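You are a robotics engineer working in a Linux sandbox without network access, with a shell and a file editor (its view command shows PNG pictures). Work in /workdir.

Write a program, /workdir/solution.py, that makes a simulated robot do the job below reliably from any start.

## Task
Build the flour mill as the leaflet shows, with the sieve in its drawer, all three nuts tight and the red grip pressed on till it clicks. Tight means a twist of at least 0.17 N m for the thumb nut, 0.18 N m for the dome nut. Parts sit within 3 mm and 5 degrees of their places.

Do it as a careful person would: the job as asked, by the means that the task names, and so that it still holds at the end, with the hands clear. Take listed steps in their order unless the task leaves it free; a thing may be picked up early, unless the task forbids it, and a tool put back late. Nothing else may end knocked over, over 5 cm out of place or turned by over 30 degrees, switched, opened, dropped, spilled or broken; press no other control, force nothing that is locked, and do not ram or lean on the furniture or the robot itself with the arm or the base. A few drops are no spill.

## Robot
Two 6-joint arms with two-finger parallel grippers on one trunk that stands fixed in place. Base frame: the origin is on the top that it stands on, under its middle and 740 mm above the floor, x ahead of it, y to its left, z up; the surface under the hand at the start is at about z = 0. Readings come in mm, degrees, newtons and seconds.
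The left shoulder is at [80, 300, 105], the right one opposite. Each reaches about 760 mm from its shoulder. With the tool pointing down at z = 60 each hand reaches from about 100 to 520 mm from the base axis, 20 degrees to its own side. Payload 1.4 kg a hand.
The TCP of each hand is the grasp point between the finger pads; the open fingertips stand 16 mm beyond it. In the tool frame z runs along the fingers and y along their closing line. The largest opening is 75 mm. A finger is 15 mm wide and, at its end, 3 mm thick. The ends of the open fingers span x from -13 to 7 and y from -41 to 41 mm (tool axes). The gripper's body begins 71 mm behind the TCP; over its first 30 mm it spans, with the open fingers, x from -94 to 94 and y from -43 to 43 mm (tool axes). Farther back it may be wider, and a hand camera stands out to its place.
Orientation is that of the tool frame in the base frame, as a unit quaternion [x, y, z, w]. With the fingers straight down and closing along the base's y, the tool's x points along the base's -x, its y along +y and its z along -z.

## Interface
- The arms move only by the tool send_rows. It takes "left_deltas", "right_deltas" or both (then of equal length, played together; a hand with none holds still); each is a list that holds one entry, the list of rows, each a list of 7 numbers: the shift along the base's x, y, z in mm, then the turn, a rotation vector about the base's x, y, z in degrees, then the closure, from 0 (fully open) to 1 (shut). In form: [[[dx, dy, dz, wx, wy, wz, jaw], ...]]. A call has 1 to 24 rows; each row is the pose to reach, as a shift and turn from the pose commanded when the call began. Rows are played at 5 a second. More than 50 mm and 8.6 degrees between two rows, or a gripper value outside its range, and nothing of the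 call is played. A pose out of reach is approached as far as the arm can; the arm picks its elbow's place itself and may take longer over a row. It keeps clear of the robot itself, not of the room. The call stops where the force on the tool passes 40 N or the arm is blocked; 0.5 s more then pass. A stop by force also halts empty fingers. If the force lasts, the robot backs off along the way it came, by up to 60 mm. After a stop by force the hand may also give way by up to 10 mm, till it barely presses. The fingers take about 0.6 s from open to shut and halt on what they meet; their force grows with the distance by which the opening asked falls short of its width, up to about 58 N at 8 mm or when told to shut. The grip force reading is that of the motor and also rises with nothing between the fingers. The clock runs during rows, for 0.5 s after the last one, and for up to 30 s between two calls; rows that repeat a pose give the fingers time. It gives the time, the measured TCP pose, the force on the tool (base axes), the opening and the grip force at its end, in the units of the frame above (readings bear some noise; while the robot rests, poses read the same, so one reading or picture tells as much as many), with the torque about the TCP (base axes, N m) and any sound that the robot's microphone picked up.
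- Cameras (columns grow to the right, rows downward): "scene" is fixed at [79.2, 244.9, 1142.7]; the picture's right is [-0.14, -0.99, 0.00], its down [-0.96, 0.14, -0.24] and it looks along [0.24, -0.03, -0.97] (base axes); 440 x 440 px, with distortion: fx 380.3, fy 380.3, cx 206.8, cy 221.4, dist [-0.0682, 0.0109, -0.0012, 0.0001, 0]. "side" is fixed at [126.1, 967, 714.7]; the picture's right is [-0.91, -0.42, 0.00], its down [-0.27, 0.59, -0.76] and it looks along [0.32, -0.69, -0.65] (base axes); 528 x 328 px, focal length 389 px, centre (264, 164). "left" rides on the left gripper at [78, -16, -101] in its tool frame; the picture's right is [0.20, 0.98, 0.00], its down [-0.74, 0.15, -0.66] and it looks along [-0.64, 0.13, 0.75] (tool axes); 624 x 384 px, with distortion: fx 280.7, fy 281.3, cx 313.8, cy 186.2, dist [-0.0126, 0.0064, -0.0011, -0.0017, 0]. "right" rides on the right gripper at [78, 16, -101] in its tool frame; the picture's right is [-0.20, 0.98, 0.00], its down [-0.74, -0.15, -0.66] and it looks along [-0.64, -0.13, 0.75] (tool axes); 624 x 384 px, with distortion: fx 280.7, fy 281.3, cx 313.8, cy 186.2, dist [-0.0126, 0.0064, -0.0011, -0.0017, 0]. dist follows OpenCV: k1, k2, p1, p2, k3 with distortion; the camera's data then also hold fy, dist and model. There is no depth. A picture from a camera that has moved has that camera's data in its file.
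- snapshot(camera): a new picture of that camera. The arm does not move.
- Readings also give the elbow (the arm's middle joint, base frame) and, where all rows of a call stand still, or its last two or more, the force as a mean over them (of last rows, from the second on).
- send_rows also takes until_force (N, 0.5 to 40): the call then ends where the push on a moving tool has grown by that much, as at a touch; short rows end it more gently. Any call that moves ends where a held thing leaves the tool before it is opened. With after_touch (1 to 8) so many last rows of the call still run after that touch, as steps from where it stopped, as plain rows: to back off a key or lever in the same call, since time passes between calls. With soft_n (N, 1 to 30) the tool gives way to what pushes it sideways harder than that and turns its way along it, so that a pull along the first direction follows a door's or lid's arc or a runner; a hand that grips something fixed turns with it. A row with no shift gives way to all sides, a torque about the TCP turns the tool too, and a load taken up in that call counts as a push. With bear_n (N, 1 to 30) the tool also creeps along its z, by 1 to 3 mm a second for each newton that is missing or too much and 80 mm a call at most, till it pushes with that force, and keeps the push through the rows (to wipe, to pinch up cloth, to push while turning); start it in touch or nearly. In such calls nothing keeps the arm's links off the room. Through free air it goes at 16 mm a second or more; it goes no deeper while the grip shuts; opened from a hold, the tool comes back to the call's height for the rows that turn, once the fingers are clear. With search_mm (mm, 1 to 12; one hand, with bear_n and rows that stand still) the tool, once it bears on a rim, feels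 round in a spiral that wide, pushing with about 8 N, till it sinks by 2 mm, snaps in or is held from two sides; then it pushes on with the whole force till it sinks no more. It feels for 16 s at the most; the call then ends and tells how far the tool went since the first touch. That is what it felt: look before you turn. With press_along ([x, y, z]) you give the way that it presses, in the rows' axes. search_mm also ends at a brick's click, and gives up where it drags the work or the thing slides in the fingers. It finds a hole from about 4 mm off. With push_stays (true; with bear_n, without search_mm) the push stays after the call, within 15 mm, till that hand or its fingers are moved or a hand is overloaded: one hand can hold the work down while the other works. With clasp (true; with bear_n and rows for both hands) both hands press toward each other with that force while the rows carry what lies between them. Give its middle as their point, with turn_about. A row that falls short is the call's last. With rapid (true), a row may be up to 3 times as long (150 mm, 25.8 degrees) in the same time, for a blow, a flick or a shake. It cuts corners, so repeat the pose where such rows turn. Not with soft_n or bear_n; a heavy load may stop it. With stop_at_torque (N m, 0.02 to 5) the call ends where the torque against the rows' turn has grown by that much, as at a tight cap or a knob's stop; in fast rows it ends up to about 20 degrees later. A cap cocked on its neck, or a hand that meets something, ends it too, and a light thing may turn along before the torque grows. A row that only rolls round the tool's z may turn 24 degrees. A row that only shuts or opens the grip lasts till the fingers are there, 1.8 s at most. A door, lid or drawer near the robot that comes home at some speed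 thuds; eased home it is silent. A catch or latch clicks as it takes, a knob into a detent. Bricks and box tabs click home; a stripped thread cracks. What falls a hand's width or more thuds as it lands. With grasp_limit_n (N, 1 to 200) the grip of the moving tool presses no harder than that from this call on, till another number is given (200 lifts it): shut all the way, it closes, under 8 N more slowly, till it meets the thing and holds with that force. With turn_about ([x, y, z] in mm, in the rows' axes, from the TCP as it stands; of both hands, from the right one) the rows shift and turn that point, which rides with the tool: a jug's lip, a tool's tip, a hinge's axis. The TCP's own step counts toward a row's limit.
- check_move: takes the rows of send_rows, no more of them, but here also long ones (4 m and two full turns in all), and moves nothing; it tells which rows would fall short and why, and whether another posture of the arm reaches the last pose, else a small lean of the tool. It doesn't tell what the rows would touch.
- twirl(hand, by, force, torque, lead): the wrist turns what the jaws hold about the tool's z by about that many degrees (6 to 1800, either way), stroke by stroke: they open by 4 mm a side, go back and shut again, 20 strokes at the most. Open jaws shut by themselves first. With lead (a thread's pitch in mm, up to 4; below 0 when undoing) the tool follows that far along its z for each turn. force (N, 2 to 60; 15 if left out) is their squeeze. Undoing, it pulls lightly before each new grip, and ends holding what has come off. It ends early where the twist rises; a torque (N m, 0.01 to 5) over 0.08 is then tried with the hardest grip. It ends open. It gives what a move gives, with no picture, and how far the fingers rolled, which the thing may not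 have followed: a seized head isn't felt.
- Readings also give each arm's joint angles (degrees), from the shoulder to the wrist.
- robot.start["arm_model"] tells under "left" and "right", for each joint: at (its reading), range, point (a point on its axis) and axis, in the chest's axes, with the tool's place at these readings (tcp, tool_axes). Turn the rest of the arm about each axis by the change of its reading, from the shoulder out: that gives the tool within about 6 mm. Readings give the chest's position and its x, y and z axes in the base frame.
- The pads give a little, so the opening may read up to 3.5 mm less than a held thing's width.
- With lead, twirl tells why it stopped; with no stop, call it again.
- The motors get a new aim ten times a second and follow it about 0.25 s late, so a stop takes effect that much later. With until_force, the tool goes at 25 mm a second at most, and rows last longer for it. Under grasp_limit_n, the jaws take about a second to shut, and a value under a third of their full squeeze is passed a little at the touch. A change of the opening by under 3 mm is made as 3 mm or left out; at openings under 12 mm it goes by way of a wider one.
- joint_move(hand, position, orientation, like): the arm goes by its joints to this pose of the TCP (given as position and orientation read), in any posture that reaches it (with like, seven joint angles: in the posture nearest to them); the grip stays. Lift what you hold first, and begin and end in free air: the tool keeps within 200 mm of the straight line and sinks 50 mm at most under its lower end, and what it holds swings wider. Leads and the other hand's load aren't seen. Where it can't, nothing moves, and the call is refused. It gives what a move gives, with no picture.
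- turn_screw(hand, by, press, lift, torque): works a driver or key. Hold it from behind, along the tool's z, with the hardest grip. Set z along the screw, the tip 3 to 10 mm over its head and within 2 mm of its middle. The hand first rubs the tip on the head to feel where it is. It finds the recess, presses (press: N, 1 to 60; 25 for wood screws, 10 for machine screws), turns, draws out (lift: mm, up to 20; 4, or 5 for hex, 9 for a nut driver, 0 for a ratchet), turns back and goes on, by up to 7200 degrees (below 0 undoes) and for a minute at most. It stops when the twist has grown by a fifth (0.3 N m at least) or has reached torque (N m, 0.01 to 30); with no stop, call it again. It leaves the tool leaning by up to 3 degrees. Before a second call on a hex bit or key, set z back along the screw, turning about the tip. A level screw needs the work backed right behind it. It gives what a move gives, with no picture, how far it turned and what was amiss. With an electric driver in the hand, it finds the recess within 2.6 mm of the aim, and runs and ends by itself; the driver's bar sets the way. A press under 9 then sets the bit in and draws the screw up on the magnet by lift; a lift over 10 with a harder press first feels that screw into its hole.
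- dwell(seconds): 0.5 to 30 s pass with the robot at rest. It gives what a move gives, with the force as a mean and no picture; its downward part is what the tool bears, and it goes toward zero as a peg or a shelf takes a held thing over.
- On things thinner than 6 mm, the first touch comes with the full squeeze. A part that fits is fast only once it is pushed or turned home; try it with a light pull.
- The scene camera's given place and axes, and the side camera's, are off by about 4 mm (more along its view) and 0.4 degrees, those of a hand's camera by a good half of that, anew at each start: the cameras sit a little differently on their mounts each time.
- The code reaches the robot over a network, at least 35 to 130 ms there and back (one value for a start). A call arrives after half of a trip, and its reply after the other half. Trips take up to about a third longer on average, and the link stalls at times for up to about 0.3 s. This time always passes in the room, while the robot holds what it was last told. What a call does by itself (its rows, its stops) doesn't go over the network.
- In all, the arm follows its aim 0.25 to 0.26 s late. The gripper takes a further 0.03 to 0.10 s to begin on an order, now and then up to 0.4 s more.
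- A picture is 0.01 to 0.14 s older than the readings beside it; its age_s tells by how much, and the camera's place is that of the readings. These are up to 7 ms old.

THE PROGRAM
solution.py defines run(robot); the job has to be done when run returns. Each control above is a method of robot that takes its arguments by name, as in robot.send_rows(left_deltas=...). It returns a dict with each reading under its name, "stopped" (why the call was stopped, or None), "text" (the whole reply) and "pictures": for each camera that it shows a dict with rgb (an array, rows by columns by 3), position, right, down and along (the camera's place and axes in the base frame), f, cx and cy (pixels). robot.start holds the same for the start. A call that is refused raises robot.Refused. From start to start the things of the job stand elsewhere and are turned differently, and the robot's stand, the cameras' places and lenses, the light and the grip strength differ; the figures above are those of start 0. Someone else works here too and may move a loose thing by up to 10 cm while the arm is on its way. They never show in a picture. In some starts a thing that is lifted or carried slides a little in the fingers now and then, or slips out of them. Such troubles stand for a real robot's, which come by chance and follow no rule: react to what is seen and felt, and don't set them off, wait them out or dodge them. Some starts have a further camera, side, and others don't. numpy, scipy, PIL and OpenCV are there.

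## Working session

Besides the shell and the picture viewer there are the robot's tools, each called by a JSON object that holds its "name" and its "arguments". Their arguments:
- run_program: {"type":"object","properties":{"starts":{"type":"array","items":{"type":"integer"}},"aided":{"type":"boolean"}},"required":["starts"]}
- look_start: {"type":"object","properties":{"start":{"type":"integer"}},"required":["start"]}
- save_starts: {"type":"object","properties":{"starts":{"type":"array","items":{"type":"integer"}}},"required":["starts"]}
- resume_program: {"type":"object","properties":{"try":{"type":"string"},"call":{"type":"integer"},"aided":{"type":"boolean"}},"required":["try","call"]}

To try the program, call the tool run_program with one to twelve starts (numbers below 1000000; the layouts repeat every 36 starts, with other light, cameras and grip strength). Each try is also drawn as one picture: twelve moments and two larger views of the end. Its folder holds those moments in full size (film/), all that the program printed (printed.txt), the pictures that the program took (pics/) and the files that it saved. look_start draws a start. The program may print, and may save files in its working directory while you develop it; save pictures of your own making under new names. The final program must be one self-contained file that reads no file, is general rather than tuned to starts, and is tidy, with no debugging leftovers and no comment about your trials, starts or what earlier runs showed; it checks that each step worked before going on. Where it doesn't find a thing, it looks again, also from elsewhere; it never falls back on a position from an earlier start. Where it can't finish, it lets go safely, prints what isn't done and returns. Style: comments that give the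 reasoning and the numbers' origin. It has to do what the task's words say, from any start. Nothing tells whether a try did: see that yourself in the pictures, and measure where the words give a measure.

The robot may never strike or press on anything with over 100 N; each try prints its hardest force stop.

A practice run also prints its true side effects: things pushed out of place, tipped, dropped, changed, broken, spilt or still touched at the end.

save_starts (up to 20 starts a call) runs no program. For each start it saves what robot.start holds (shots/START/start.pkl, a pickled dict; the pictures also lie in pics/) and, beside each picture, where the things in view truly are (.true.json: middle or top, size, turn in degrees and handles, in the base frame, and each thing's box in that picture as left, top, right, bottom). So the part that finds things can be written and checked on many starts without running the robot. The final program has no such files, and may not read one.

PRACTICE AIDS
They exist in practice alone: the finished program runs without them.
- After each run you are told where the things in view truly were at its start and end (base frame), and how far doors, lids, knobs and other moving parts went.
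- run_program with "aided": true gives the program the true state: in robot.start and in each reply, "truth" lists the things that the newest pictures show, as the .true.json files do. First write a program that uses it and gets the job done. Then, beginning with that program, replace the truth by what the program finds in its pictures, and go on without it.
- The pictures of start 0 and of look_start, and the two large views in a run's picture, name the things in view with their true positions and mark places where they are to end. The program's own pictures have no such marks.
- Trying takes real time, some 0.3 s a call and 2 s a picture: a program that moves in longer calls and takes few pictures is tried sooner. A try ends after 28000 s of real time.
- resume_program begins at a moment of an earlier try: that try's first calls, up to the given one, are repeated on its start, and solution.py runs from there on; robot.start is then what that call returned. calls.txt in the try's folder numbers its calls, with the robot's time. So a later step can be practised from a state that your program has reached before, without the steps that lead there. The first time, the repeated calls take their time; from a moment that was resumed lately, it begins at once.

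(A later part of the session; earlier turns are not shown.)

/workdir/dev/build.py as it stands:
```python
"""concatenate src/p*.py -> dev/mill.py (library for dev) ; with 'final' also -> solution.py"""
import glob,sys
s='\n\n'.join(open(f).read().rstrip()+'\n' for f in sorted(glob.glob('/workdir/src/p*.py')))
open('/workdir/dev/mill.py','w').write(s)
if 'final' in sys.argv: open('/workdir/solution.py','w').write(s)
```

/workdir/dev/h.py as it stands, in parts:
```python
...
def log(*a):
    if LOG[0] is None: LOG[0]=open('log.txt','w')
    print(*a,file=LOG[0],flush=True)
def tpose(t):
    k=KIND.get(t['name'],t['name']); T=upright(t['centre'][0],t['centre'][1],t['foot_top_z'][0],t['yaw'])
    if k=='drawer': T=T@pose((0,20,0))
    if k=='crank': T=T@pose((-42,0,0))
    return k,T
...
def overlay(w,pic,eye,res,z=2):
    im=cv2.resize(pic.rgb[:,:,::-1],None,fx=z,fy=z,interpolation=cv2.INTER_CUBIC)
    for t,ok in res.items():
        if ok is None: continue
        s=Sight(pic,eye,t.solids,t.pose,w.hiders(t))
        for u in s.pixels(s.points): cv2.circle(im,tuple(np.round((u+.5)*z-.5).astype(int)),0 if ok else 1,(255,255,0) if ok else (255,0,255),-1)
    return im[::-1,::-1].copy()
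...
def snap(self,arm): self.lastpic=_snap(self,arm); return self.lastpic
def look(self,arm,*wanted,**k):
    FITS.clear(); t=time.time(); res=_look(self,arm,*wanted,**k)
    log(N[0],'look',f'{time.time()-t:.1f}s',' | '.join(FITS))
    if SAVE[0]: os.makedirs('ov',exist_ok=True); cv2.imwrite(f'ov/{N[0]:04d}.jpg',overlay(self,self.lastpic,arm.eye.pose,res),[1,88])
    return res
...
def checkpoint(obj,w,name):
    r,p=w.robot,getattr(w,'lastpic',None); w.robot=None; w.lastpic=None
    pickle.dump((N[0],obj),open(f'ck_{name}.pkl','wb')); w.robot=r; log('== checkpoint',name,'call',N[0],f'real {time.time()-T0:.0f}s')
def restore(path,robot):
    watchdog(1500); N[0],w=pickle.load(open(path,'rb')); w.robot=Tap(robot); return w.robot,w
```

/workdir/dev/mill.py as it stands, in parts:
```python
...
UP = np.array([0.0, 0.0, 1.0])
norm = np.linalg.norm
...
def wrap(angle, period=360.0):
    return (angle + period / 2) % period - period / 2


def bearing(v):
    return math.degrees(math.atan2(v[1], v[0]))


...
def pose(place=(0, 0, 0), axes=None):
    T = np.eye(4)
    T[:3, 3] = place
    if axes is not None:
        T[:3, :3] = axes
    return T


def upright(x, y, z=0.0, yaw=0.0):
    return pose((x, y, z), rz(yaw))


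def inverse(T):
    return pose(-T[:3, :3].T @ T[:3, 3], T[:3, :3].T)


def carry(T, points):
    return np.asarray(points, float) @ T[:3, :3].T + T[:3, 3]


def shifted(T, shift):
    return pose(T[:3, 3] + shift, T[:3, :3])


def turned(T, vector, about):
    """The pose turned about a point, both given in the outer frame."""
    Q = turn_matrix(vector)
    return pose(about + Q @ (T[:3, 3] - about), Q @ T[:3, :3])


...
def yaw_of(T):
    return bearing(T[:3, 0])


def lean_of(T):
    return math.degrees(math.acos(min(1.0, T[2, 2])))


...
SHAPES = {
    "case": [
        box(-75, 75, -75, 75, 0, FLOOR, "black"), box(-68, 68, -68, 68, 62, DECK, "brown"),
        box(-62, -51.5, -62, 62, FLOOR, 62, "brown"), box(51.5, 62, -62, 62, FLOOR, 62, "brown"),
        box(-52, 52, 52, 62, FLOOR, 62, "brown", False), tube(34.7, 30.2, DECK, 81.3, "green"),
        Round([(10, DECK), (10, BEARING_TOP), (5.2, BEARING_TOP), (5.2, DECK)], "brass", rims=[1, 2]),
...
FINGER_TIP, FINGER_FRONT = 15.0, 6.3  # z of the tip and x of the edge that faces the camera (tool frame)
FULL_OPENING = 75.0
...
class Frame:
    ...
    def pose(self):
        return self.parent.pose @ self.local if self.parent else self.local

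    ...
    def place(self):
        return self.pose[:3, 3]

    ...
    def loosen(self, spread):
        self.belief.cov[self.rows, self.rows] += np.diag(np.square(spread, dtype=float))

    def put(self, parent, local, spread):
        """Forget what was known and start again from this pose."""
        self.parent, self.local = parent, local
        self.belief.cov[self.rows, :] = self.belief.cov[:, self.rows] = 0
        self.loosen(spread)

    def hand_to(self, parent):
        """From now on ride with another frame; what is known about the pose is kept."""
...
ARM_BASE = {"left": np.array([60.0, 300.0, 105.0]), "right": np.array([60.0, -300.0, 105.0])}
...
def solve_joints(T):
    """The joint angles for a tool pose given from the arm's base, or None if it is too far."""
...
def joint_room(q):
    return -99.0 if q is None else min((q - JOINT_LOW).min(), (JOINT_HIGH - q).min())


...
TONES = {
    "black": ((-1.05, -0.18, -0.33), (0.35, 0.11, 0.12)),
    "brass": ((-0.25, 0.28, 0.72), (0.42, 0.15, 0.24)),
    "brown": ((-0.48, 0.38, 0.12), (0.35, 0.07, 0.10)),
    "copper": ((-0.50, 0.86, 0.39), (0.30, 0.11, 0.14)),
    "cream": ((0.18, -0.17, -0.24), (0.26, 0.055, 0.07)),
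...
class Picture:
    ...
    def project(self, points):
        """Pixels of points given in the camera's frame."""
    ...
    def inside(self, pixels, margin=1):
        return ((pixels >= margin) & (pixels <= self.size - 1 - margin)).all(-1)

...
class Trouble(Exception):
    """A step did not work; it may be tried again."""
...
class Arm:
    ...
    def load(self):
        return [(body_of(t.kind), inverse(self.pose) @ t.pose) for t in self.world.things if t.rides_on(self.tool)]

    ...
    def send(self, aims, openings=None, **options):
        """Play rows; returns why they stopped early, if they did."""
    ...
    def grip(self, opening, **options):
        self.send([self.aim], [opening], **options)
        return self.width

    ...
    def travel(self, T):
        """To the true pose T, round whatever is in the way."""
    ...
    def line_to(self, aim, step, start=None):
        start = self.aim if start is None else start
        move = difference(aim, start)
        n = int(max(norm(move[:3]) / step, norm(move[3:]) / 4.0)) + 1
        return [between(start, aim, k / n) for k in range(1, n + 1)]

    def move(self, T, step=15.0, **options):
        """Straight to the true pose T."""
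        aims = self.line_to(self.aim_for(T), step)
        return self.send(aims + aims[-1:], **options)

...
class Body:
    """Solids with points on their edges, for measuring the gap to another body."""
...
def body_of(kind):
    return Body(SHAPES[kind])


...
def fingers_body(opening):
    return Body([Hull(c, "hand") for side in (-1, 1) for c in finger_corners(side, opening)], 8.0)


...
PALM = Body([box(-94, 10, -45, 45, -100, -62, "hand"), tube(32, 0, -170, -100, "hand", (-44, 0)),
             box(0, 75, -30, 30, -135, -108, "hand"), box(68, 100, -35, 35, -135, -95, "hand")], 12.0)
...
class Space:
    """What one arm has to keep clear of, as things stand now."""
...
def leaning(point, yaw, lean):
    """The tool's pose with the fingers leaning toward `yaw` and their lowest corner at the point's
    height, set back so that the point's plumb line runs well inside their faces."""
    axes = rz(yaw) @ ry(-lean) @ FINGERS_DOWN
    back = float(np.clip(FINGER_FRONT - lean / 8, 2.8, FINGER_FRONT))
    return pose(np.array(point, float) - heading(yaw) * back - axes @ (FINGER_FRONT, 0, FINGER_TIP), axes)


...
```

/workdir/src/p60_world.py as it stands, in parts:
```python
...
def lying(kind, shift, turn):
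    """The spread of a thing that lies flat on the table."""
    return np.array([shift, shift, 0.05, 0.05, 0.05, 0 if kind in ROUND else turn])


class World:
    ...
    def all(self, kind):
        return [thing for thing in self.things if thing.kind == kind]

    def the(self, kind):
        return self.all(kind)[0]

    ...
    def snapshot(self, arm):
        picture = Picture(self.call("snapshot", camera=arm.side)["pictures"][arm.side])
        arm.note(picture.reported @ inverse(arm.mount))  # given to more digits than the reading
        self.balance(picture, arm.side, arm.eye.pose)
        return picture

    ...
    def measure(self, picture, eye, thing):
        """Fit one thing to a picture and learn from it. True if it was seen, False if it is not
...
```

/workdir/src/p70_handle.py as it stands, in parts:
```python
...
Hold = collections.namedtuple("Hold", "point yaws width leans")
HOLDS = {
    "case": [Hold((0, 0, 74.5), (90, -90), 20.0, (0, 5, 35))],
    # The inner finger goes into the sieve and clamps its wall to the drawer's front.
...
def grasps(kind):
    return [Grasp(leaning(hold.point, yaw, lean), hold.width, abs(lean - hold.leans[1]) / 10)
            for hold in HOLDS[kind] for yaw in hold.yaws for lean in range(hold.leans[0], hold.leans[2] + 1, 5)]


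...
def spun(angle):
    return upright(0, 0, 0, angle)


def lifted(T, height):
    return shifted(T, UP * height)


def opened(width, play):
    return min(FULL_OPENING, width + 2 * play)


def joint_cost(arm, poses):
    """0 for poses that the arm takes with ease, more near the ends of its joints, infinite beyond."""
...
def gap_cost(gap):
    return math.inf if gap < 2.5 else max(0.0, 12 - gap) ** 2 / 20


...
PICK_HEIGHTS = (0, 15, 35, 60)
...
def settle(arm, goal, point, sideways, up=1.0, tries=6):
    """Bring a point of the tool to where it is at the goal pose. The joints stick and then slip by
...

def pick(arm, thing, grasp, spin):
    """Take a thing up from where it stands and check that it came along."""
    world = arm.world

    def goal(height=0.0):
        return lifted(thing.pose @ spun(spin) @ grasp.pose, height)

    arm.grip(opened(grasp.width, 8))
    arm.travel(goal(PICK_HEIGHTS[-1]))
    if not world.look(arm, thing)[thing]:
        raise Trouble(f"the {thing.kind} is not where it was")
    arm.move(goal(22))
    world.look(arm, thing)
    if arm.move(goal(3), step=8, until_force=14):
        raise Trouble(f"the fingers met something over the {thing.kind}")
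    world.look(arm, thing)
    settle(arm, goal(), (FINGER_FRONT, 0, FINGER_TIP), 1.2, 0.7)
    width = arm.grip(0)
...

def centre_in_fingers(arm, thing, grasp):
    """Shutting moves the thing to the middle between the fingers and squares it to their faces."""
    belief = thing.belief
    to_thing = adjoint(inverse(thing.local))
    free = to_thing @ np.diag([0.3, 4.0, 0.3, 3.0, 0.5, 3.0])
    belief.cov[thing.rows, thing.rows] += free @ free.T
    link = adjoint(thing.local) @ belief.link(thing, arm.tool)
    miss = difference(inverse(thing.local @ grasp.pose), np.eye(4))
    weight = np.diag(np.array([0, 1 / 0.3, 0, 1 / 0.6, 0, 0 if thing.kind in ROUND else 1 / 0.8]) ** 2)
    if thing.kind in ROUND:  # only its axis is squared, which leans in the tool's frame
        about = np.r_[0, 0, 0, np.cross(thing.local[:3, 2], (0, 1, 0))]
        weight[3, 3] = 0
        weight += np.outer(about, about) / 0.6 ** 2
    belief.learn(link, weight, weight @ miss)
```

```bash
cd /workdir; export PYTHONPATH=$PYTHONPATH:/workdir/tmp:/workdir/dev:/workdir/src OMP_NUM_THREADS=1
python - <<'E'
import re
p='src/p60_world.py'; s=open(p).read()
i=s.index('    def look(self')
s=s[:i]+'''    def look(self, arm, *wanted, extra=2):
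        """Take a picture with a hand's camera and measure the wanted things, after the `extra` others
        that show largest, which steady the estimate. Tells whether all the wanted ones were seen."""
        picture = self.snapshot(arm)
        eye = inverse(arm.eye.pose)
        sizes = {}
        for thing in self.things:
            body = body_of(thing.kind)
            middle = carry(eye @ thing.pose, body.middle)
            if thing in wanted or thing.known and 0 < middle[2] < 420 and picture.inside(picture.project(middle)):
                sizes[thing] = body.reach / norm(middle) * (1.0 if thing.solids[0].colour in TONES else 0.2)
        order = sorted(sizes, key=sizes.get, reverse=True)
        spare = [thing for thing in order if thing not in wanted][extra:]
        self.seen = {thing: self.measure(picture, arm.eye, thing) for thing in order if thing not in spare}
        return all(self.seen[thing] for thing in wanted)
'''
open(p,'w').write(s)
p='src/p70_handle.py'; s=open(p).read()
s=s.replace('world.look(arm, thing)[thing]','world.look(arm, thing)')
s=s.replace('''    "case": [Hold((0, 0, 74.5), (90, -90), 20.0, (0, 5, 35))],''','''    # The case is turned by its green seat, with a rod passing between the fingers.
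    "case": [Hold((0, 0, 75.0), (-20, -10, 0, 10, 20, 160, 170, 180, 190, 200), 69.4, (20, 25, 30))],''')
open(p,'w').write(s)
p='dev/h.py'; s=open(p).read()
s=s.replace("overlay(self,self.lastpic,arm.eye.pose,res)","overlay(self,self.lastpic,arm.eye.pose,self.seen)")
s+='''
def versus(w,*kinds):
    """estimate against truth for things in the newest pictures"""
    for t in getattr(w.robot,'truth',[]):
        k,T=tpose(t)
        if k in kinds:
            th=min(w.all(k),key=lambda x:norm(x.place-T[:3,3])); log('   truth',k,t['centre'],t['foot_top_z'],'yaw',t['yaw'],'tilt',t.get('tilt'),'| est',th.place,'yaw %.1f lean %.1f'%(yaw_of(th.pose),lean_of(th.pose)))
'''
open('dev/h.py','w').write(s)
E
cat > src/p80_fit.py <<'E'
# ----------------------------------------------------------------------------
# Moving the case, and lowering parts onto it.
# ----------------------------------------------------------------------------


def shift_case(arm, grasp, goal):
    """Slide the case to the goal pose. It weighs more than a hand may lift, so the hand only takes
    half of the weight, which halves the friction."""
    world = arm.world
    case = world.the("case")
    reach_for(arm, case, grasp, 0, (110, 45, 12))
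    shut_on(arm, case, grasp)
    level = arm.aim[2, 3]
    arm.send(arm.line_to(lifted(arm.aim, 20), 10))  # the arm gives about 0.45 N for each mm
    for _ in range(4):
        miss = goal[:3, 3] - case.place
        turn = wrap(yaw_of(goal) - yaw_of(case.pose))
        if norm(miss[:2]) < 5 and abs(turn) < 3:
            break
        n = int(max(norm(miss[:2]) / 8, abs(turn) / 3)) + 1
        centre = carry(arm.read, case.local[:3, 3])
        arm.send([shifted(turned(arm.aim, UP * turn * k / n, centre), miss * (1, 1, 0) * k / n)
                  for k in [*range(1, n + 1), n]])
        case.loosen([1.5, 1.5, 1.5, 2, 2, 3])
        world.look(arm, case)
    arm.send(arm.line_to(pose((*arm.read[:2, 3], level), arm.read[:3, :3]), 10))
    arm.grip(FULL_OPENING)
    arm.held = None
    case.put(None, upright(*case.place[:2], 0, yaw_of(case.pose)), lying("case", 3, 3))
    world.look(arm, case)
    arm.move(lifted(case.pose @ grasp.pose, 45))
    world.look(arm, case)
    arm.move(lifted(case.pose @ grasp.pose, 110))
    world.look(arm, case)
E
python - <<'E'
p='/workdir/src/p70_handle.py'; s=open(p).read()
i=s.index('def pick(arm'); j=s.index('def centre_in_fingers')
s=s[:i]+'''def reach_for(arm, thing, grasp, spin, heights):
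    """Bring the open fingers down round a thing, measuring it again from each of the heights."""
    def goal(height=0.0):
        return lifted(thing.pose @ spun(spin) @ grasp.pose, height)

    arm.grip(opened(grasp.width, 8))
    arm.travel(goal(heights[0]))
    if not arm.world.look(arm, thing):
        raise Trouble(f"the {thing.kind} is not where it was")
    for height in heights[1:]:
        if arm.move(goal(height), step=10, until_force=14):
            raise Trouble(f"the fingers met something over the {thing.kind}")
        arm.world.look(arm, thing, extra=1)
    settle(arm, goal(), (FINGER_FRONT, 0, FINGER_TIP), 1.2, 0.7)


def shut_on(arm, thing, grasp, spin=0):
    width = arm.grip(0)
    if abs(width - grasp.width + 1) > 4:
        raise Trouble(f"the fingers closed on {width:.0f} mm, which is not the {thing.kind}")
    thing.local = thing.local @ spun(spin)
    thing.hand_to(arm.tool)
    arm.held = thing


def pick(arm, thing, grasp, spin):
    """Take a thing up from where it stands and check that it came along."""
    world = arm.world
    reach_for(arm, thing, grasp, spin, (PICK_HEIGHTS[-1], 22, 3))
    shut_on(arm, thing, grasp, spin)
    centre_in_fingers(arm, thing, grasp)
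    world.look(arm, thing, extra=0)
    arm.move(lifted(arm.pose, 30), step=10)
    thing.loosen([0.3, 0.3, 0.3, 1.0, 1.0, 0.5])
    if not world.look(arm, thing, extra=0):
        raise Trouble(f"the {thing.kind} did not come along")


'''+s[j:]
open(p,'w').write(s)
E
python dev/build.py
cat > solution.py <<'E'
import sys; sys.path.insert(0,'/workdir/dev')
from x1 import *
def run(robot):
    R,w=restore('/workdir/runs/010_start0/ck_a.pkl',robot); a=w.arms['left']; case=w.the('case')
    sp=Space(a); goal=upright(385,255,0,-50)
    best=[]
    for g in grasps('case'):
        c,qs=joint_cost(a,[lifted(case.pose@g.pose,h) for h in (0,20,45,80,110)]+[lifted(goal@g.pose,h) for h in (0,110)])
        if c<9:
            gap=min(sp.gap(q,75,tips=False) for q in qs[1:5]); best.append((c+gap_cost(gap),g)); log(c,gap,yaw_of(g.pose),g.cost)
    g=min(best,key=lambda x:x[0])[1]
    shift_case(a,g,goal); versus(w,'case','rack','sieve')
    checkpoint(w,w,'b')
E
cat > tmp/off.py <<'E'
from h import *
N[0],w=pickle.load(open('/workdir/runs/010_start0/ck_a.pkl','rb')); a=w.arms['left']; case=w.the('case')
sp=Space(a); goal=upright(385,255,0,-50)
for g in grasps('case'):
    c,qs=joint_cost(a,[lifted(case.pose@g.pose,h) for h in (0,20,45,80,110)]+[lifted(goal@g.pose,h) for h in (0,110)])
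    if c<9: print(round(c,1),[round(sp.gap(q,75,tips=False),1) for q in qs[:5]],yaw_of(g.pose).__round__(),g.cost)
for t in w.things:
    if t is not case and t.known:
        print(t.kind,t.place,round(body_of('case').gap(goal,body_of(t.kind),t.pose,99)))
E
python tmp/off.py; python -c "
import json;print(json.load(open('/workdir/shots/0/pics/000_scene.true.json'))if 0 else '')"; ls shots/0 shots/0/pics
```

```text
3.1 [np.float64(-11.4), np.float64(-1.5), np.float64(10.9), 15.0, 15.0] -170 0.5
2.6 [np.float64(1.4), np.float64(10.6), 15.0, 15.0, 15.0] -160 0.5
1.9 [np.float64(-4.7), np.float64(3.7), np.float64(14.1), 15.0, 15.0] -160 0.0
1.3 [np.float64(-13.5), np.float64(-3.6), np.float64(8.8), 15.0, 15.0] -160 0.5
drawer [180.5 451.5   0. ] 99
sieve [355.9 387.2  -0. ] -4
rack [423.7  93.    0. ] 23
shaft [479.7  94.5   5. ] 99
pillar [368.1  91.4   5. ] 36
pillar [423.7  92.8   5. ] 66
cone [227. 244.   0.] 35
ring [264.2  82.6  -0. ] 98
hopper [475.3 -15.9  -0. ] 99
bridge [388.5 585.8  -0. ] 99
thumb nut [308.6   1.   -0. ] 99
thumb nut [371.3 -57.2  -0. ] 99
bush [154. 114.   0.] 99
spacer [ 450. -101.    0.] 99
crank [617.2 505.2   0. ] 99
dome nut [ 207.6 -106.8    0. ] 99

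shots/0:
pics
start.pkl

shots/0/pics:
000_left.json
000_left.png
000_left.true.json
000_right.json
000_right.png
000_right.true.json
000_scene.json
000_scene.png
000_scene.true.json
000_side.json
000_side.png
000_side.true.json
```

```bash
cd /workdir; export PYTHONPATH=$PYTHONPATH:/workdir/tmp:/workdir/dev:/workdir/src OMP_NUM_THREADS=1
cat > tmp/off.py <<'E'
from h import *
rods=Body(SHAPES['case'][-2:],2.0)
print('     ',*['%4d'%l for l in range(-20,41,5)])
for yaw in range(0,91,10):
    row=[]
    for lean in range(-20,41,5):
        T=leaning((0,0,75),yaw,lean)
        row.append(min(b.gap(lifted(T,h),rods,np.eye(4),30) for b in (PALM,fingers_body(75)) for h in (0,10,20)))
    print('%4d '%yaw,*['%4.0f'%x for x in row])
E
python tmp/off.py; python - <<'E'
import json
d=json.load(open('/workdir/shots/0/pics/000_scene.true.json')); print(type(d)); print(str(d)[:900])
E
```

```text
       -20  -15  -10   -5    0    5   10   15   20   25   30   35   40
   0   -19  -19  -19  -19  -18  -12   -6    0    7    2   -7  -13  -19
  10   -19  -19  -19  -19  -18  -13   -6    0    7    1   -8  -14  -19
  20   -19  -19  -19  -19  -18  -13   -7   -0    6   -1  -10  -15  -19
  30   -19  -19  -19  -19  -18  -13   -8   -2    3   -5  -13  -18  -19
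  40   -12  -12  -12  -12  -12  -12   -9   -3   -2  -10  -12  -12  -12
  50    -8   -8   -8   -8   -8   -8   -8   -8   -8   -7   -6   -8   -8
  60   -11  -10  -10  -10  -10   -9   -9   -9   -8   -8  -11  -11  -11
  70    -8  -10  -10  -10   -9   -8   -8   -7  -10  -10   -9   -9   -8
  80    -1   -4   -7   -9   -8   -8   -8   -8   -8   -7   -6   -5   -4
  90     4    2   -0   -4   -8   -8   -7   -7   -6   -5   -5   -3   -2
<class 'dict'>
{'time_s': 0.0, 'things': [{'name': 'mill case', 'centre': [398.0, 226.0, 85.0], 'size': [150.0, 150.0, 170.0], 'yaw': -91.0, 'tilt': 0, 'foot_top_z': [0.0, 170.0], 'box': [179, 179, 226, 235]}, {'name': 'flour drawer', 'centre': [185.0, 432.0, 24.0], 'size': [120.0, 141.0, 48.0], 'yaw': 13.0, 'tilt': 0, 'foot_top_z': [0.0, 48.0], 'box': [110, 260, 163, 312]}, {'name': 'flour sieve', 'centre': [353.0, 386.0, 10.0], 'size': [87.0, 105.0, 19.0], 'yaw': 175.0, 'tilt': 0, 'foot_top_z': [0.0, 19.0], 'box': [131, 215, 168, 245]}, {'name': 'mill shaft', 'centre': [480.0, 94.0, 72.0], 'size': [18.0, 18.0, 135.0], 'yaw': -89.0, 'tilt': 0, 'foot_top_z': [5.0, 140.0], 'box': [234, 162, 241, 180]}, {'name': 'grinding cone', 'centre': [227.0, 244.0, 13.0], 'size': [36.0, 36.0, 26.0], 'yaw': 120.0, 'tilt': 0, 'foot_top_z': [0.0, 26.0], 'box': [197, 258, 207, 270]}, {'name': 'grinding ring', 'centre': 
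```

```bash
cd /workdir; ls runs/*/film | head -40; ls tmp/*.png | head -50
```

```text
runs/004_start9/film:
00_0s.png
01_0s.png
02_5s.png
03_5s.png
04_5s.png
05_5s.png
06_11s.png
07_11s.png
08_11s.png
09_11s.png
10_12s.png
11_12s.png

runs/006_start9/film:
00_0s.png
01_15s.png
02_34s.png
03_48s.png
04_59s.png
05_73s.png
06_94s.png
07_106s.png
08_122s.png
09_137s.png
10_165s.png
11_180s.png

runs/007_start9/film:
00_0s.png
01_17s.png
02_29s.png
03_47s.png
04_68s.png
05_81s.png
06_98s.png
07_110s.png
08_133s.png
09_157s.png
10_176s.png
tmp/a.png
tmp/b.png
tmp/m0.png
tmp/m1.png
tmp/m2.png
```

```bash
cd /workdir; export PYTHONPATH=$PYTHONPATH:/workdir/tmp:/workdir/dev:/workdir/src OMP_NUM_THREADS=1
cat > tmp/off.py <<'E'
from h import *
for s in range(36):
    tt=json.load(open(f'/workdir/shots/{s}/pics/000_scene.true.json'))['things']
    c=[t for t in tt if t['name']=='mill case']
    if not c: print(s,'no case'); continue
    _,C=tpose(c[0]); out=[]
    for side,b in ARM_BASE.items():
        rad=norm((C[:3,3]-b)[:2]); phi=wrap(yaw_of(C)-bearing(C[:3,3]-b),180)
        best=-99
        for yaw in [*range(-25,26,5),*range(155,206,5)]:
            G=leaning((0,0,75),yaw,20)
            best=max(best,min(joint_room(solve_joints(shifted(C@G,UP*h-b))) for h in (0,30,60)))
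        out.append(f'{side} r{rad:.0f} phi{phi:4.0f} room{best:4.0f}')
    print(s,C[:2,3],round(yaw_of(C)),*out,sep=' | ')
E
python tmp/off.py
```

```text
0 | [398. 226.] | -91 | left r346 phi -79 room  16 | right r625 phi  32 room -99
1 | [423.  29.] | -96 | left r453 phi -59 room  11 | right r490 phi  42 room   0
2 | [390.  35.] | -90 | left r423 phi -51 room  18 | right r470 phi  45 room  10
3 | [390.  73.] | -93 | left r401 phi -58 room  19 | right r498 phi  38 room -99
4 | [429. 138.] | -87 | left r403 phi -63 room  17 | right r573 phi  43 room -99
5 | [261. 333.] | 103 | left r204 phi -86 room  11 | right r664 phi  31 room -99
6 | [420.  32.] | -88 | left r449 phi -51 room  14 | right r490 phi  49 room -99
7 | [406.  38.] | -97 | left r434 phi -60 room  14 | right r484 phi  39 room   6
8 | [423.  41.] | -100 | left r446 phi -64 room  11 | right r498 phi  37 room -99
9 | [416.  40.] | -101 | left r441 phi -65 room  11 | right r492 phi  35 room -99
10 | [389. 328.] | -83 | left r330 phi -88 room  13 | right r709 phi  35 room -99
11 | [318. 160.] | -90 | left r294 phi -62 room  22 | right r527 phi  29 room -99
12 | [411. 136.] | -107 | left r387 phi -82 room  12 | right r560 phi  22 room -99
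13 | [389. 351.] | -111 | left r333 phi  60 room  22 | right r729 phi   6 room -99
14 | [403.  31.] | -96 | left r436 phi -58 room  14 | right r477 phi  40 room   9
15 | [338.  54.] | 64 | left r371 phi -74 room  16 | right r450 phi  12 room  17
16 | [355. 382.] | -99 | left r306 phi  65 room  21 | right r743 phi  14 room -99
17 | [419. 346.] | -83 | left r362 phi  90 room  11 | right r739 phi  36 room -99
18 | [154. 128.] | 119 | left r196 phi   0 room  20 | right r438 phi  41 room  18
19 | [395. 153.] | -177 | left r366 phi  27 room  25 | right r563 phi -51 room -99
20 | [405. 347.] | -103 | left r348 phi  69 room  19 | right r733 phi  15 room -99
21 | [390.  25.] | -93 | left r430 phi -53 room  17 | right r463 phi  42 room  13
22 | [404.  65.] | -117 | left r417 phi -83 room   8 | right r502 phi  16 room -99
23 | [378.  32.] | -88 | left r416 phi -48 room  19 | right r460 phi  46 room  13
24 | [316.  58.] | -91 | left r352 phi -48 room  24 | right r440 phi  35 room  18
25 | [431.  51.] | -93 | left r447 phi -59 room  12 | right r511 phi  44 room -99
26 | [397. 329.] | -92 | left r338 phi  83 room  15 | right r714 phi  26 room -99
27 | [401.  47.] | -102 | left r425 phi -65 room  14 | right r487 phi  33 room   6
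28 | [372.  26.] | -89 | left r415 phi -48 room  20 | right r451 phi  45 room  15
29 | [413.  59.] | 73 | left r427 phi -73 room  11 | right r503 phi  28 room -99
30 | [391.  66.] | 0 | left r405 phi  35 room  22 | right r493 phi -48 room -99
31 | [408. 274.] | 94 | left r349 phi -82 room  15 | right r671 phi  35 room -99
32 | [434. 469.] | 2 | left r410 phi -22 room  22 | right r855 phi -62 room -99
33 | [393.  54.] | 98 | left r414 phi -46 room  20 | right r486 phi  51 room   0
34 | [415.  39.] | 76 | left r441 phi -68 room  10 | right r491 phi  32 room   2
35 | [346. 290.] | -94 | left r286 phi  88 room  14 | right r656 phi  22 room -99
```

```bash
cd /workdir; export PYTHONPATH=$PYTHONPATH:/workdir/tmp:/workdir/dev:/workdir/src OMP_NUM_THREADS=1
sed -i 's/(-20, -10, 0, 10, 20, 160, 170, 180, 190, 200), 69.4, (20, 25, 30))/(-24, -12, 0, 12, 24, 156, 168, 180, 192, 204), 69.4, (20, 20, 20))/' src/p70_handle.py
sed -i 's/(110, 45, 12))/(60, 25, 10))/; s/case.pose @ grasp.pose, 45))/case.pose @ grasp.pose, 20))/; s/case.pose @ grasp.pose, 110))/case.pose @ grasp.pose, 60))/' src/p80_fit.py
python dev/build.py
cat > solution.py <<'E'
import sys; sys.path.insert(0,'/workdir/dev')
from x1 import *
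def run(robot):
    R,w=restore('/workdir/runs/010_start0/ck_a.pkl',robot); a=w.arms['left']; case=w.the('case')
    sp=Space(a); goal=upright(378,243,0,-52)
    best=[]
    for g in grasps('case'):
        c,qs=joint_cost(a,[lifted(case.pose@g.pose,h) for h in (0,25,60)]+[lifted(goal@g.pose,h) for h in (0,60)])
        if c<9: best.append((c,g)); log(c,yaw_of(g.pose))
    g=min(best,key=lambda x:x[0])[1]
    shift_case(a,g,goal); versus(w,'case','rack','sieve')
    checkpoint(w,w,'b')
E
```

```text
(no output)
```

{"name": "resume_program", "arguments": {"try": "010_start0", "call": 9, "aided": true}}

```text
start 0: the program ran to its end; ended at 46 s after 30 calls; force stops 0; side effects: none; picture: runs/012_start0/film.png
truly, at the start (base frame, mm): mill case middle [398.0, 226.0, 85.0], turned -91.0 degrees; flour drawer middle [185.0, 432.0, 24.0], turned 13.0 degrees; flour sieve middle [353.0, 386.0, 10.0], turned 175.0 degrees; mill shaft middle [480.0, 94.0, 72.0], turned -89.0 degrees; grinding cone middle [227.0, 244.0, 13.0], turned 120.0 degrees; grinding ring middle [264.0, 83.0, 14.0], turned 20.0 degrees; mill hopper middle [476.0, -16.0, 23.0], turned -91.0 degrees; pillar middle [368.0, 91.0, 41.0], turned -89.0 degrees; pillar middle [424.0, 93.0, 41.0], turned -89.0 degrees; bridge bar middle [390.0, 584.0, 5.0], turned 3.0 degrees; bearing bush middle [154.0, 114.0, 9.0], turned 124.0 degrees; copper spacer middle [450.0, -101.0, 5.0], turned -49.0 degrees; crank middle [607.0, 546.0, 12.0], turned 104.0 degrees; thumb nut middle [309.0, 2.0, 6.0], turned -82.0 degrees; thumb nut middle [372.0, -57.0, 6.0], turned -23.0 degrees; dome nut middle [208.0, -104.0, 12.0], turned -16.0 degrees
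truly, at the end (base frame, mm): mill case middle [377.0, 239.0, 85.0], turned -52.0 degrees; flour drawer middle [185.0, 432.0, 24.0], turned 13.0 degrees; flour sieve middle [345.0, 395.0, 10.0], turned 172.0 degrees; mill shaft middle [480.0, 94.0, 72.0], turned -89.0 degrees; grinding cone middle [227.0, 244.0, 13.0], turned 120.0 degrees; grinding ring middle [264.0, 83.0, 14.0], turned 20.0 degrees; mill hopper middle [476.0, -16.0, 23.0], turned -91.0 degrees; pillar middle [368.0, 91.0, 41.0], turned -89.0 degrees; pillar middle [424.0, 93.0, 41.0], turned -89.0 degrees; bridge bar middle [390.0, 584.0, 5.0], turned 3.0 degrees; bearing bush middle [154.0, 114.0, 9.0], turned 124.0 degrees; copper spacer middle [450.0, -101.0, 5.0], turned -49.0 degrees; crank middle [607.0, 546.0, 12.0], turned 104.0 degrees; thumb nut middle [309.0, 2.0, 6.0], turned -82.0 degrees; thumb nut middle [372.0, -57.0, 6.0], turned -23.0 degrees; dome nut middle [208.0, -104.0, 12.0], turned -16.0 degrees
```

```bash
cd /workdir; d=$(ls -d runs/* | tail -1); echo $d; cut -c1-250 $d/log.txt
```

```text
runs/012_start0
3.085543856634697 168.0
1.7169487874198004 180.0
0.9196514723871418 -168.0
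0.7564580841916814 -156.00000000000003
10 t=12 l 1 d [0. 0. 0. 0. 0. 0.] j0.00  got [-0.1 -0.1  0. ] [0. 0. 0.] z 207.1 w 75.0 0.0 F [-1.   1.2 -1. ] M [0.0, 0.01, -0.03]  
11 t=15 l 12 d [ 67.4 105.4 -53.8   2.5  -1.7 -46.7] j0.00  got [ 69.5 105.4 -53.8] [  2.7  -1.8 -46.2] z 153.3 w 75.0 0.1 F [-1.2 -0.2 -0.5] M [0.03, 0.01, 0.07]  
12 look 1.2s case n738 e0.58 f0.71 s3 d1.0 | rack n49 e0.49 f0.49 s1 d0.5 | pillar n53 e0.67 f0.17 s0 d0.1
13 t=18 l 5 d [  0.6   0.9 -35.5  -0.    0.   -0. ] j0.00 {'until_force': 14} got [  0.6  -0.1 -34.2] [ 0.2  0.3 -0. ] z 119.1 w 75.0 0.0 F [ 1.7 -0.7  0.6] M [0.01, 0.04, -0.01]  
14 look 1.3s case n900 e0.57 f0.61 s5 d0.4 | rack n37 e0.50 f0.50 s0 d0.2
15 t=20 l 3 d [  0.1  -0.4 -15.1  -0.    0.2   0. ] j0.00 {'until_force': 14} got [ -0.7   0.2 -15.1] [-0.2 -0.  -0. ] z 104.0 w 75.0 0.0 F [ 0.9 -0.3  1.7] M [0.03, 0.0, 0.03]  
16 look 1.0s case n973 e0.56 f0.61 s1 d0.5
17 t=21 l 2 d [  0.4   0.3 -10.5   0.    0.    0. ] j0.00  got [ 1.3  1.7 -8.6] [ 0.1 -0.3  0.2] z 95.4 w 75.0 0.0 F [-0.2 -0.5  0.9] M [0.02, -0.01, 0.03]  
18 t=22 l 2 d [-1.  -0.9 -2.2 -0.   0.  -0. ] j0.00  got [-0.2 -0.5 -1.3] [-0.2 -0.2 -0.2] z 94.1 w 75.0 0.0 F [ 0.   0.5 -0.1] M [0.02, 0.04, 0.01]  
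19 t=23 l 2 d [-0.9 -0.3 -0.9 -0.   0.  -0. ] j0.00  got [ 0.  -0.9  0.1] [0. 0. 0.] z 94.2 w 75.0 0.0 F [1.2 0.1 3. ] M [0.02, 0.12, 0.0]  
20 t=24 l 2 d [-0.6  0.4 -0.7  0.   0.   0. ] j0.00  got [-0.1  1.  -0.2] [-0.   0.2 -0. ] z 94.0 w 75.0 0.0 F [1.6 0.  3.6] M [0.0, 0.2, 0.02]  
21 t=25 l 2 d [-0.5 -0.3 -0.6 -0.   0.  -0. ] j0.00  got [-0.4 -0.9  0.3] [ 0.  -0.4 -0.1] z 94.3 w 75.0 0.1 F [ 1.1 -0.6  3.6] M [-0.04, 0.19, -0.02]  
22 t=26 l 2 d [-0.3  0.3 -0.7  0.   0.   0. ] j0.00  got [0.  0.1 0. ] [0. 0. 0.] z 94.3 w 75.0 0.1 F [ 2.3 -0.2  4.7] M [0.0, 0.2, -0.02]  
23 t=28 l 1 d [0. 0. 0. 0. 0. 0.] j1.00  got [-0.9 -0.9 -0.6] [-0.2  0.2  0.2] z 93.7 w 69.7 58.0 F [1.6 0.7 4.3] M [-0.1, 0.36, -0.11]  
24 t=29 l 2 d [ 0.  0. 20.  0.  0.  0.] j1.00  got [0.2 0.1 2. ] [ 0.3  1.1 -0. ] z 95.7 w 69.7 57.4 F [ 5.7 -0.1 -6.4] M [-0.12, 0.33, -0.05]  
25 t=32 l 14 d [-20.   12.5   0.    0.   -0.   38.8] j1.00  got [-17.7   5.6   2.6] [-0.4 -0.4 32.4] z 98.3 w 68.8 53.0 F [ 2.4 -0.4 -4.3] M [-0.12, -0.05, -0.9]  
26 look 1.4s case BAD n1080 e0.27 f0.58 s8 d3.3 | rack n95 e0.52 f0.33 s4 d2.1 | pillar n88 e0.68 f0.40 s1 d0.4
27 t=34 l 4 d [-0.2  5.6  0.   0.  -0.   6.4] j1.00  got [-2.8  1.4  0.5] [-0.9  0.7  6. ] z 98.8 w 68.8 52.6 F [ 2.3 -2.3 -1.4] M [0.05, -0.01, -0.77]  
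28 look 1.7s case n1111 e0.44 f0.71 s17 d6.4 | rack n101 e0.66 f0.43 s3 d0.9 | pillar n78 e0.67 f0.54 s1 d0.2
29 t=37 l 6 d [-3.1  7.2  0.   0.   0.  12.8] j1.00  got [-1.8  3.7  0.8] [-0.3  0.5 12.7] z 99.6 w 69.0 54.2 F [ 3.1 -3.2 -5.1] M [0.09, 0.01, -0.9]  
30 look 1.0s case n1024 e0.55 f0.70 s1 d0.4 | rack n137 e0.71 f0.37 s6 d1.6 | pillar n94 e0.70 f0.60 s0 d0.2
31 t=39 l 2 d [2.2 4.3 0.  0.  0.  2.5] j1.00  got [ 0.6  1.6 -0.1] [-0.1 -0.   2.2] z 99.5 w 69.0 53.9 F [-1.1 -2.9 -7.7] M [-0.11, -0.14, -0.86]  
32 look 1.0s case n1061 e0.55 f0.62 s0 d0.2 | rack n131 e0.69 f0.35 s5 d0.9 | pillar n94 e0.70 f0.61 s0 d0.2
33 t=40 l 3 d [  1.7 -18.1 -20.   -1.9   0.5  -7. ] j1.00  got [-2.  -1.8 -1.9] [ 0.7  0.1 -2.8] z 97.6 w 68.8 51.8 F [ 0.1 -0.6 11.4] M [0.33, 0.07, -0.57]  
34 t=41 l 1 d [0. 0. 0. 0. 0. 0.] j0.00  got [ 1.2 -0.6 -3.2] [-0.7 -0.4  1.6] z 94.4 w 75.0 0.1 F [ 0.6 -0.1  4.6] M [-0.13, 0.06, -0.1]  
35 look 0.9s case n1130 e0.54 f0.71 s3 d0.3 | rack n145 e0.70 f0.38 s14 d2.0 | pillar n95 e0.71 f0.59 s5 d0.5
36 t=44 l 5 d [  1.3  -1.2  26.2   0.4  -0.9 -15.1] j0.00  got [ 1.8  0.5 17.6] [  0.5  -0.4 -13.6] z 112.0 w 75.0 0.1 F [-0.1  0.5 -0.9] M [-0.01, -0.02, -0.03]  
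37 look 1.0s case n926 e0.57 f0.70 s2 d0.8 | rack n135 e0.67 f0.41 s2 d0.7 | pillar n86 e0.71 f0.54 s2 d0.3
38 t=45 l 4 d [ 0.1 -0.9 40.2 -0.2  0.  -0.1] j0.00  got [ 0.9 -0.6 40.5] [-0.  -0.2 -0.1] z 152.5 w 75.0 0.1 F [-0.5 -0.2 -1.4] M [0.04, -0.04, 0.03]  
39 look 1.0s case n741 e0.57 f0.68 s2 d0.6 | rack n155 e0.66 f0.51 s1 d0.3 | pillar n80 e0.74 f0.44 s2 d0.4
   truth case [377.0, 239.0, 85.0] [0.0, 170.0] yaw -52.0 tilt 0 | est [376.6 238.2   0. ] yaw -52.4 lean 0.0
   truth sieve [345.0, 395.0, 10.0] [0.0, 19.0] yaw 172.0 tilt 0 | est [355.8 387.1  -0. ] yaw 174.7 lean 0.0
== checkpoint b call 39 real 27s
```

```bash
cd /workdir; export PYTHONPATH=$PYTHONPATH:/workdir/tmp:/workdir/dev:/workdir/src OMP_NUM_THREADS=1
cat > tmp/off.py <<'E'
from h import *
rods=Body(SHAPES['case'][-2:],2.0); sh=body_of('shaft'); S=pose((0,0,63.8))
for name,pt,z0,op in (('ring z12',(0,0,12),74,66),('ring z20',(0,0,20),74,66),('ring wall',(0,26,18),74,14),('ring wall-',(0,-26,18),74,14),('cone',(0,0,1.8),84.8,42)):
  print(name,'lowest h; cols lean'); print('     ',*['%4d'%l for l in range(-15,56,5)])
  for yaw in range(0,91,15):
    row=[]
    for lean in range(-15,56,5):
        T=lifted(spun(yaw)@leaning(pt,0,lean),z0); low=100
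        for h in range(100,-1,-2):
            if min(b.gap(lifted(T,h),o,at,5) for b in (PALM,fingers_body(op)) for o,at in ((rods,np.eye(4)),(sh,S)))<3: break
            low=h
        row.append(low)
    print('%4d '%yaw,*['%4.0f'%x for x in row])
E
python tmp/off.py
```

```text
ring z12 lowest h; cols lean
       -15  -10   -5    0    5   10   15   20   25   30   35   40   45   50   55
   0    26   40   40   40   40   38   36   34   32   28   24   32   36   36   36
  15    26   40   40   40   40   38   36   34   32   28   26   32   34   34   32
  30    64   58   52   46   40   38   36   34   32   28   28   36   44   52   56
  45    70   64   60   54   48   42   36   34   32   32   40   48   54   60   64
  60    62   58   56   52   48   42   38   34   44   52   56   60   64   66   66
  75    44   44   42   40   40   42   42   42   42   40   40   36   26   10    0
  90     0   40   40   40   40   38   36   34   32   28   24   18   10    0    0
ring z20 lowest h; cols lean
       -15  -10   -5    0    5   10   15   20   25   30   35   40   45   50   55
   0    18   32   32   32   32   30   28   26   24   20   16   24   28   28   28
  15    18   32   32   32   32   30   28   26   24   20   18   24   26   26   24
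  30    56   50   44   38   32   30   28   26   24   20   20   28   36   44   48
  45    62   56   52   46   40   34   28   26   24   24   32   40   46   52   56
  60    54   50   48   44   40   34   30   26   36   44   48   52   56   58   58
  75    36   36   34   32   32   34   34   34   34   32   32   28   18    2    0
  90     0   32   32   32   32   30   28   26   24   20   16   10    2    0    0
ring wall lowest h; cols lean
       -15  -10   -5    0    5   10   15   20   25   30   35   40   45   50   55
   0    68   70   70   70   70   68   68   66   64   62   58   48   34   40   46
  15    70   70   70   70   70   68   68   66   64   62   58   48   36   42   48
  30    70   70   70   70   70   68   68   66   66   64   58   50   38   46   50
  45    68   70   70   70   70   68   68   66   64   62   58   48   48   54   58
  60    70   70   70   70   70   68   68   66   64   62   58   54   58   60   60
  75    70   70   70   70   70   68   68   66   66   64   58   50   36   14    0
  90    68   70   70   70   70   68   68   66   64   62   58   48   34   12    0
ring wall- lowest h; cols lean
       -15  -10   -5    0    5   10   15   20   25   30   35   40   45   50   55
   0    68   70   70   70   70   68   68   66   64   62   58   48   34   40   46
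  15    70   70   70   70   70   68   68   66   66   64   58   50   36   28   26
  30    70   70   70   70   70   68   68   66   64   62   58   48   36   14    0
  45    68   70   70   70   70   68   68   66   64   62   58   48   34   12    0
  60    70   70   70   70   70   68   68   66   66   64   58   50   36   14    0
  75    70   70   70   70   70   68   68   66   64   62   58   48   36   14    0
  90    68   70   70   70   70   68   68   66   64   62   58   48   34   12    0
cone lowest h; cols lean
       -15  -10   -5    0    5   10   15   20   25   30   35   40   45   50   55
   0    26   40   40   40   38   38   36   34   32   28   24   32   34   36   34
  15    24   40   40   40   38   38   36   34   32   28   26   32   34   32   32
  30    66   60   54   48   40   38   36   34   32   28   28   38   44   52   58
  45    50   46   42   40   38   38   36   34   32   30   40   48   54   58   62
  60    26   40   40   40   38   38   36   34   32   30   28   20    8    2    0
  75     0   40   40   40   38   38   36   34   32   28   24   16    8    0    0
  90     0   40   40   40   38   38   36   34   32   28   22   16    8    0    0
```

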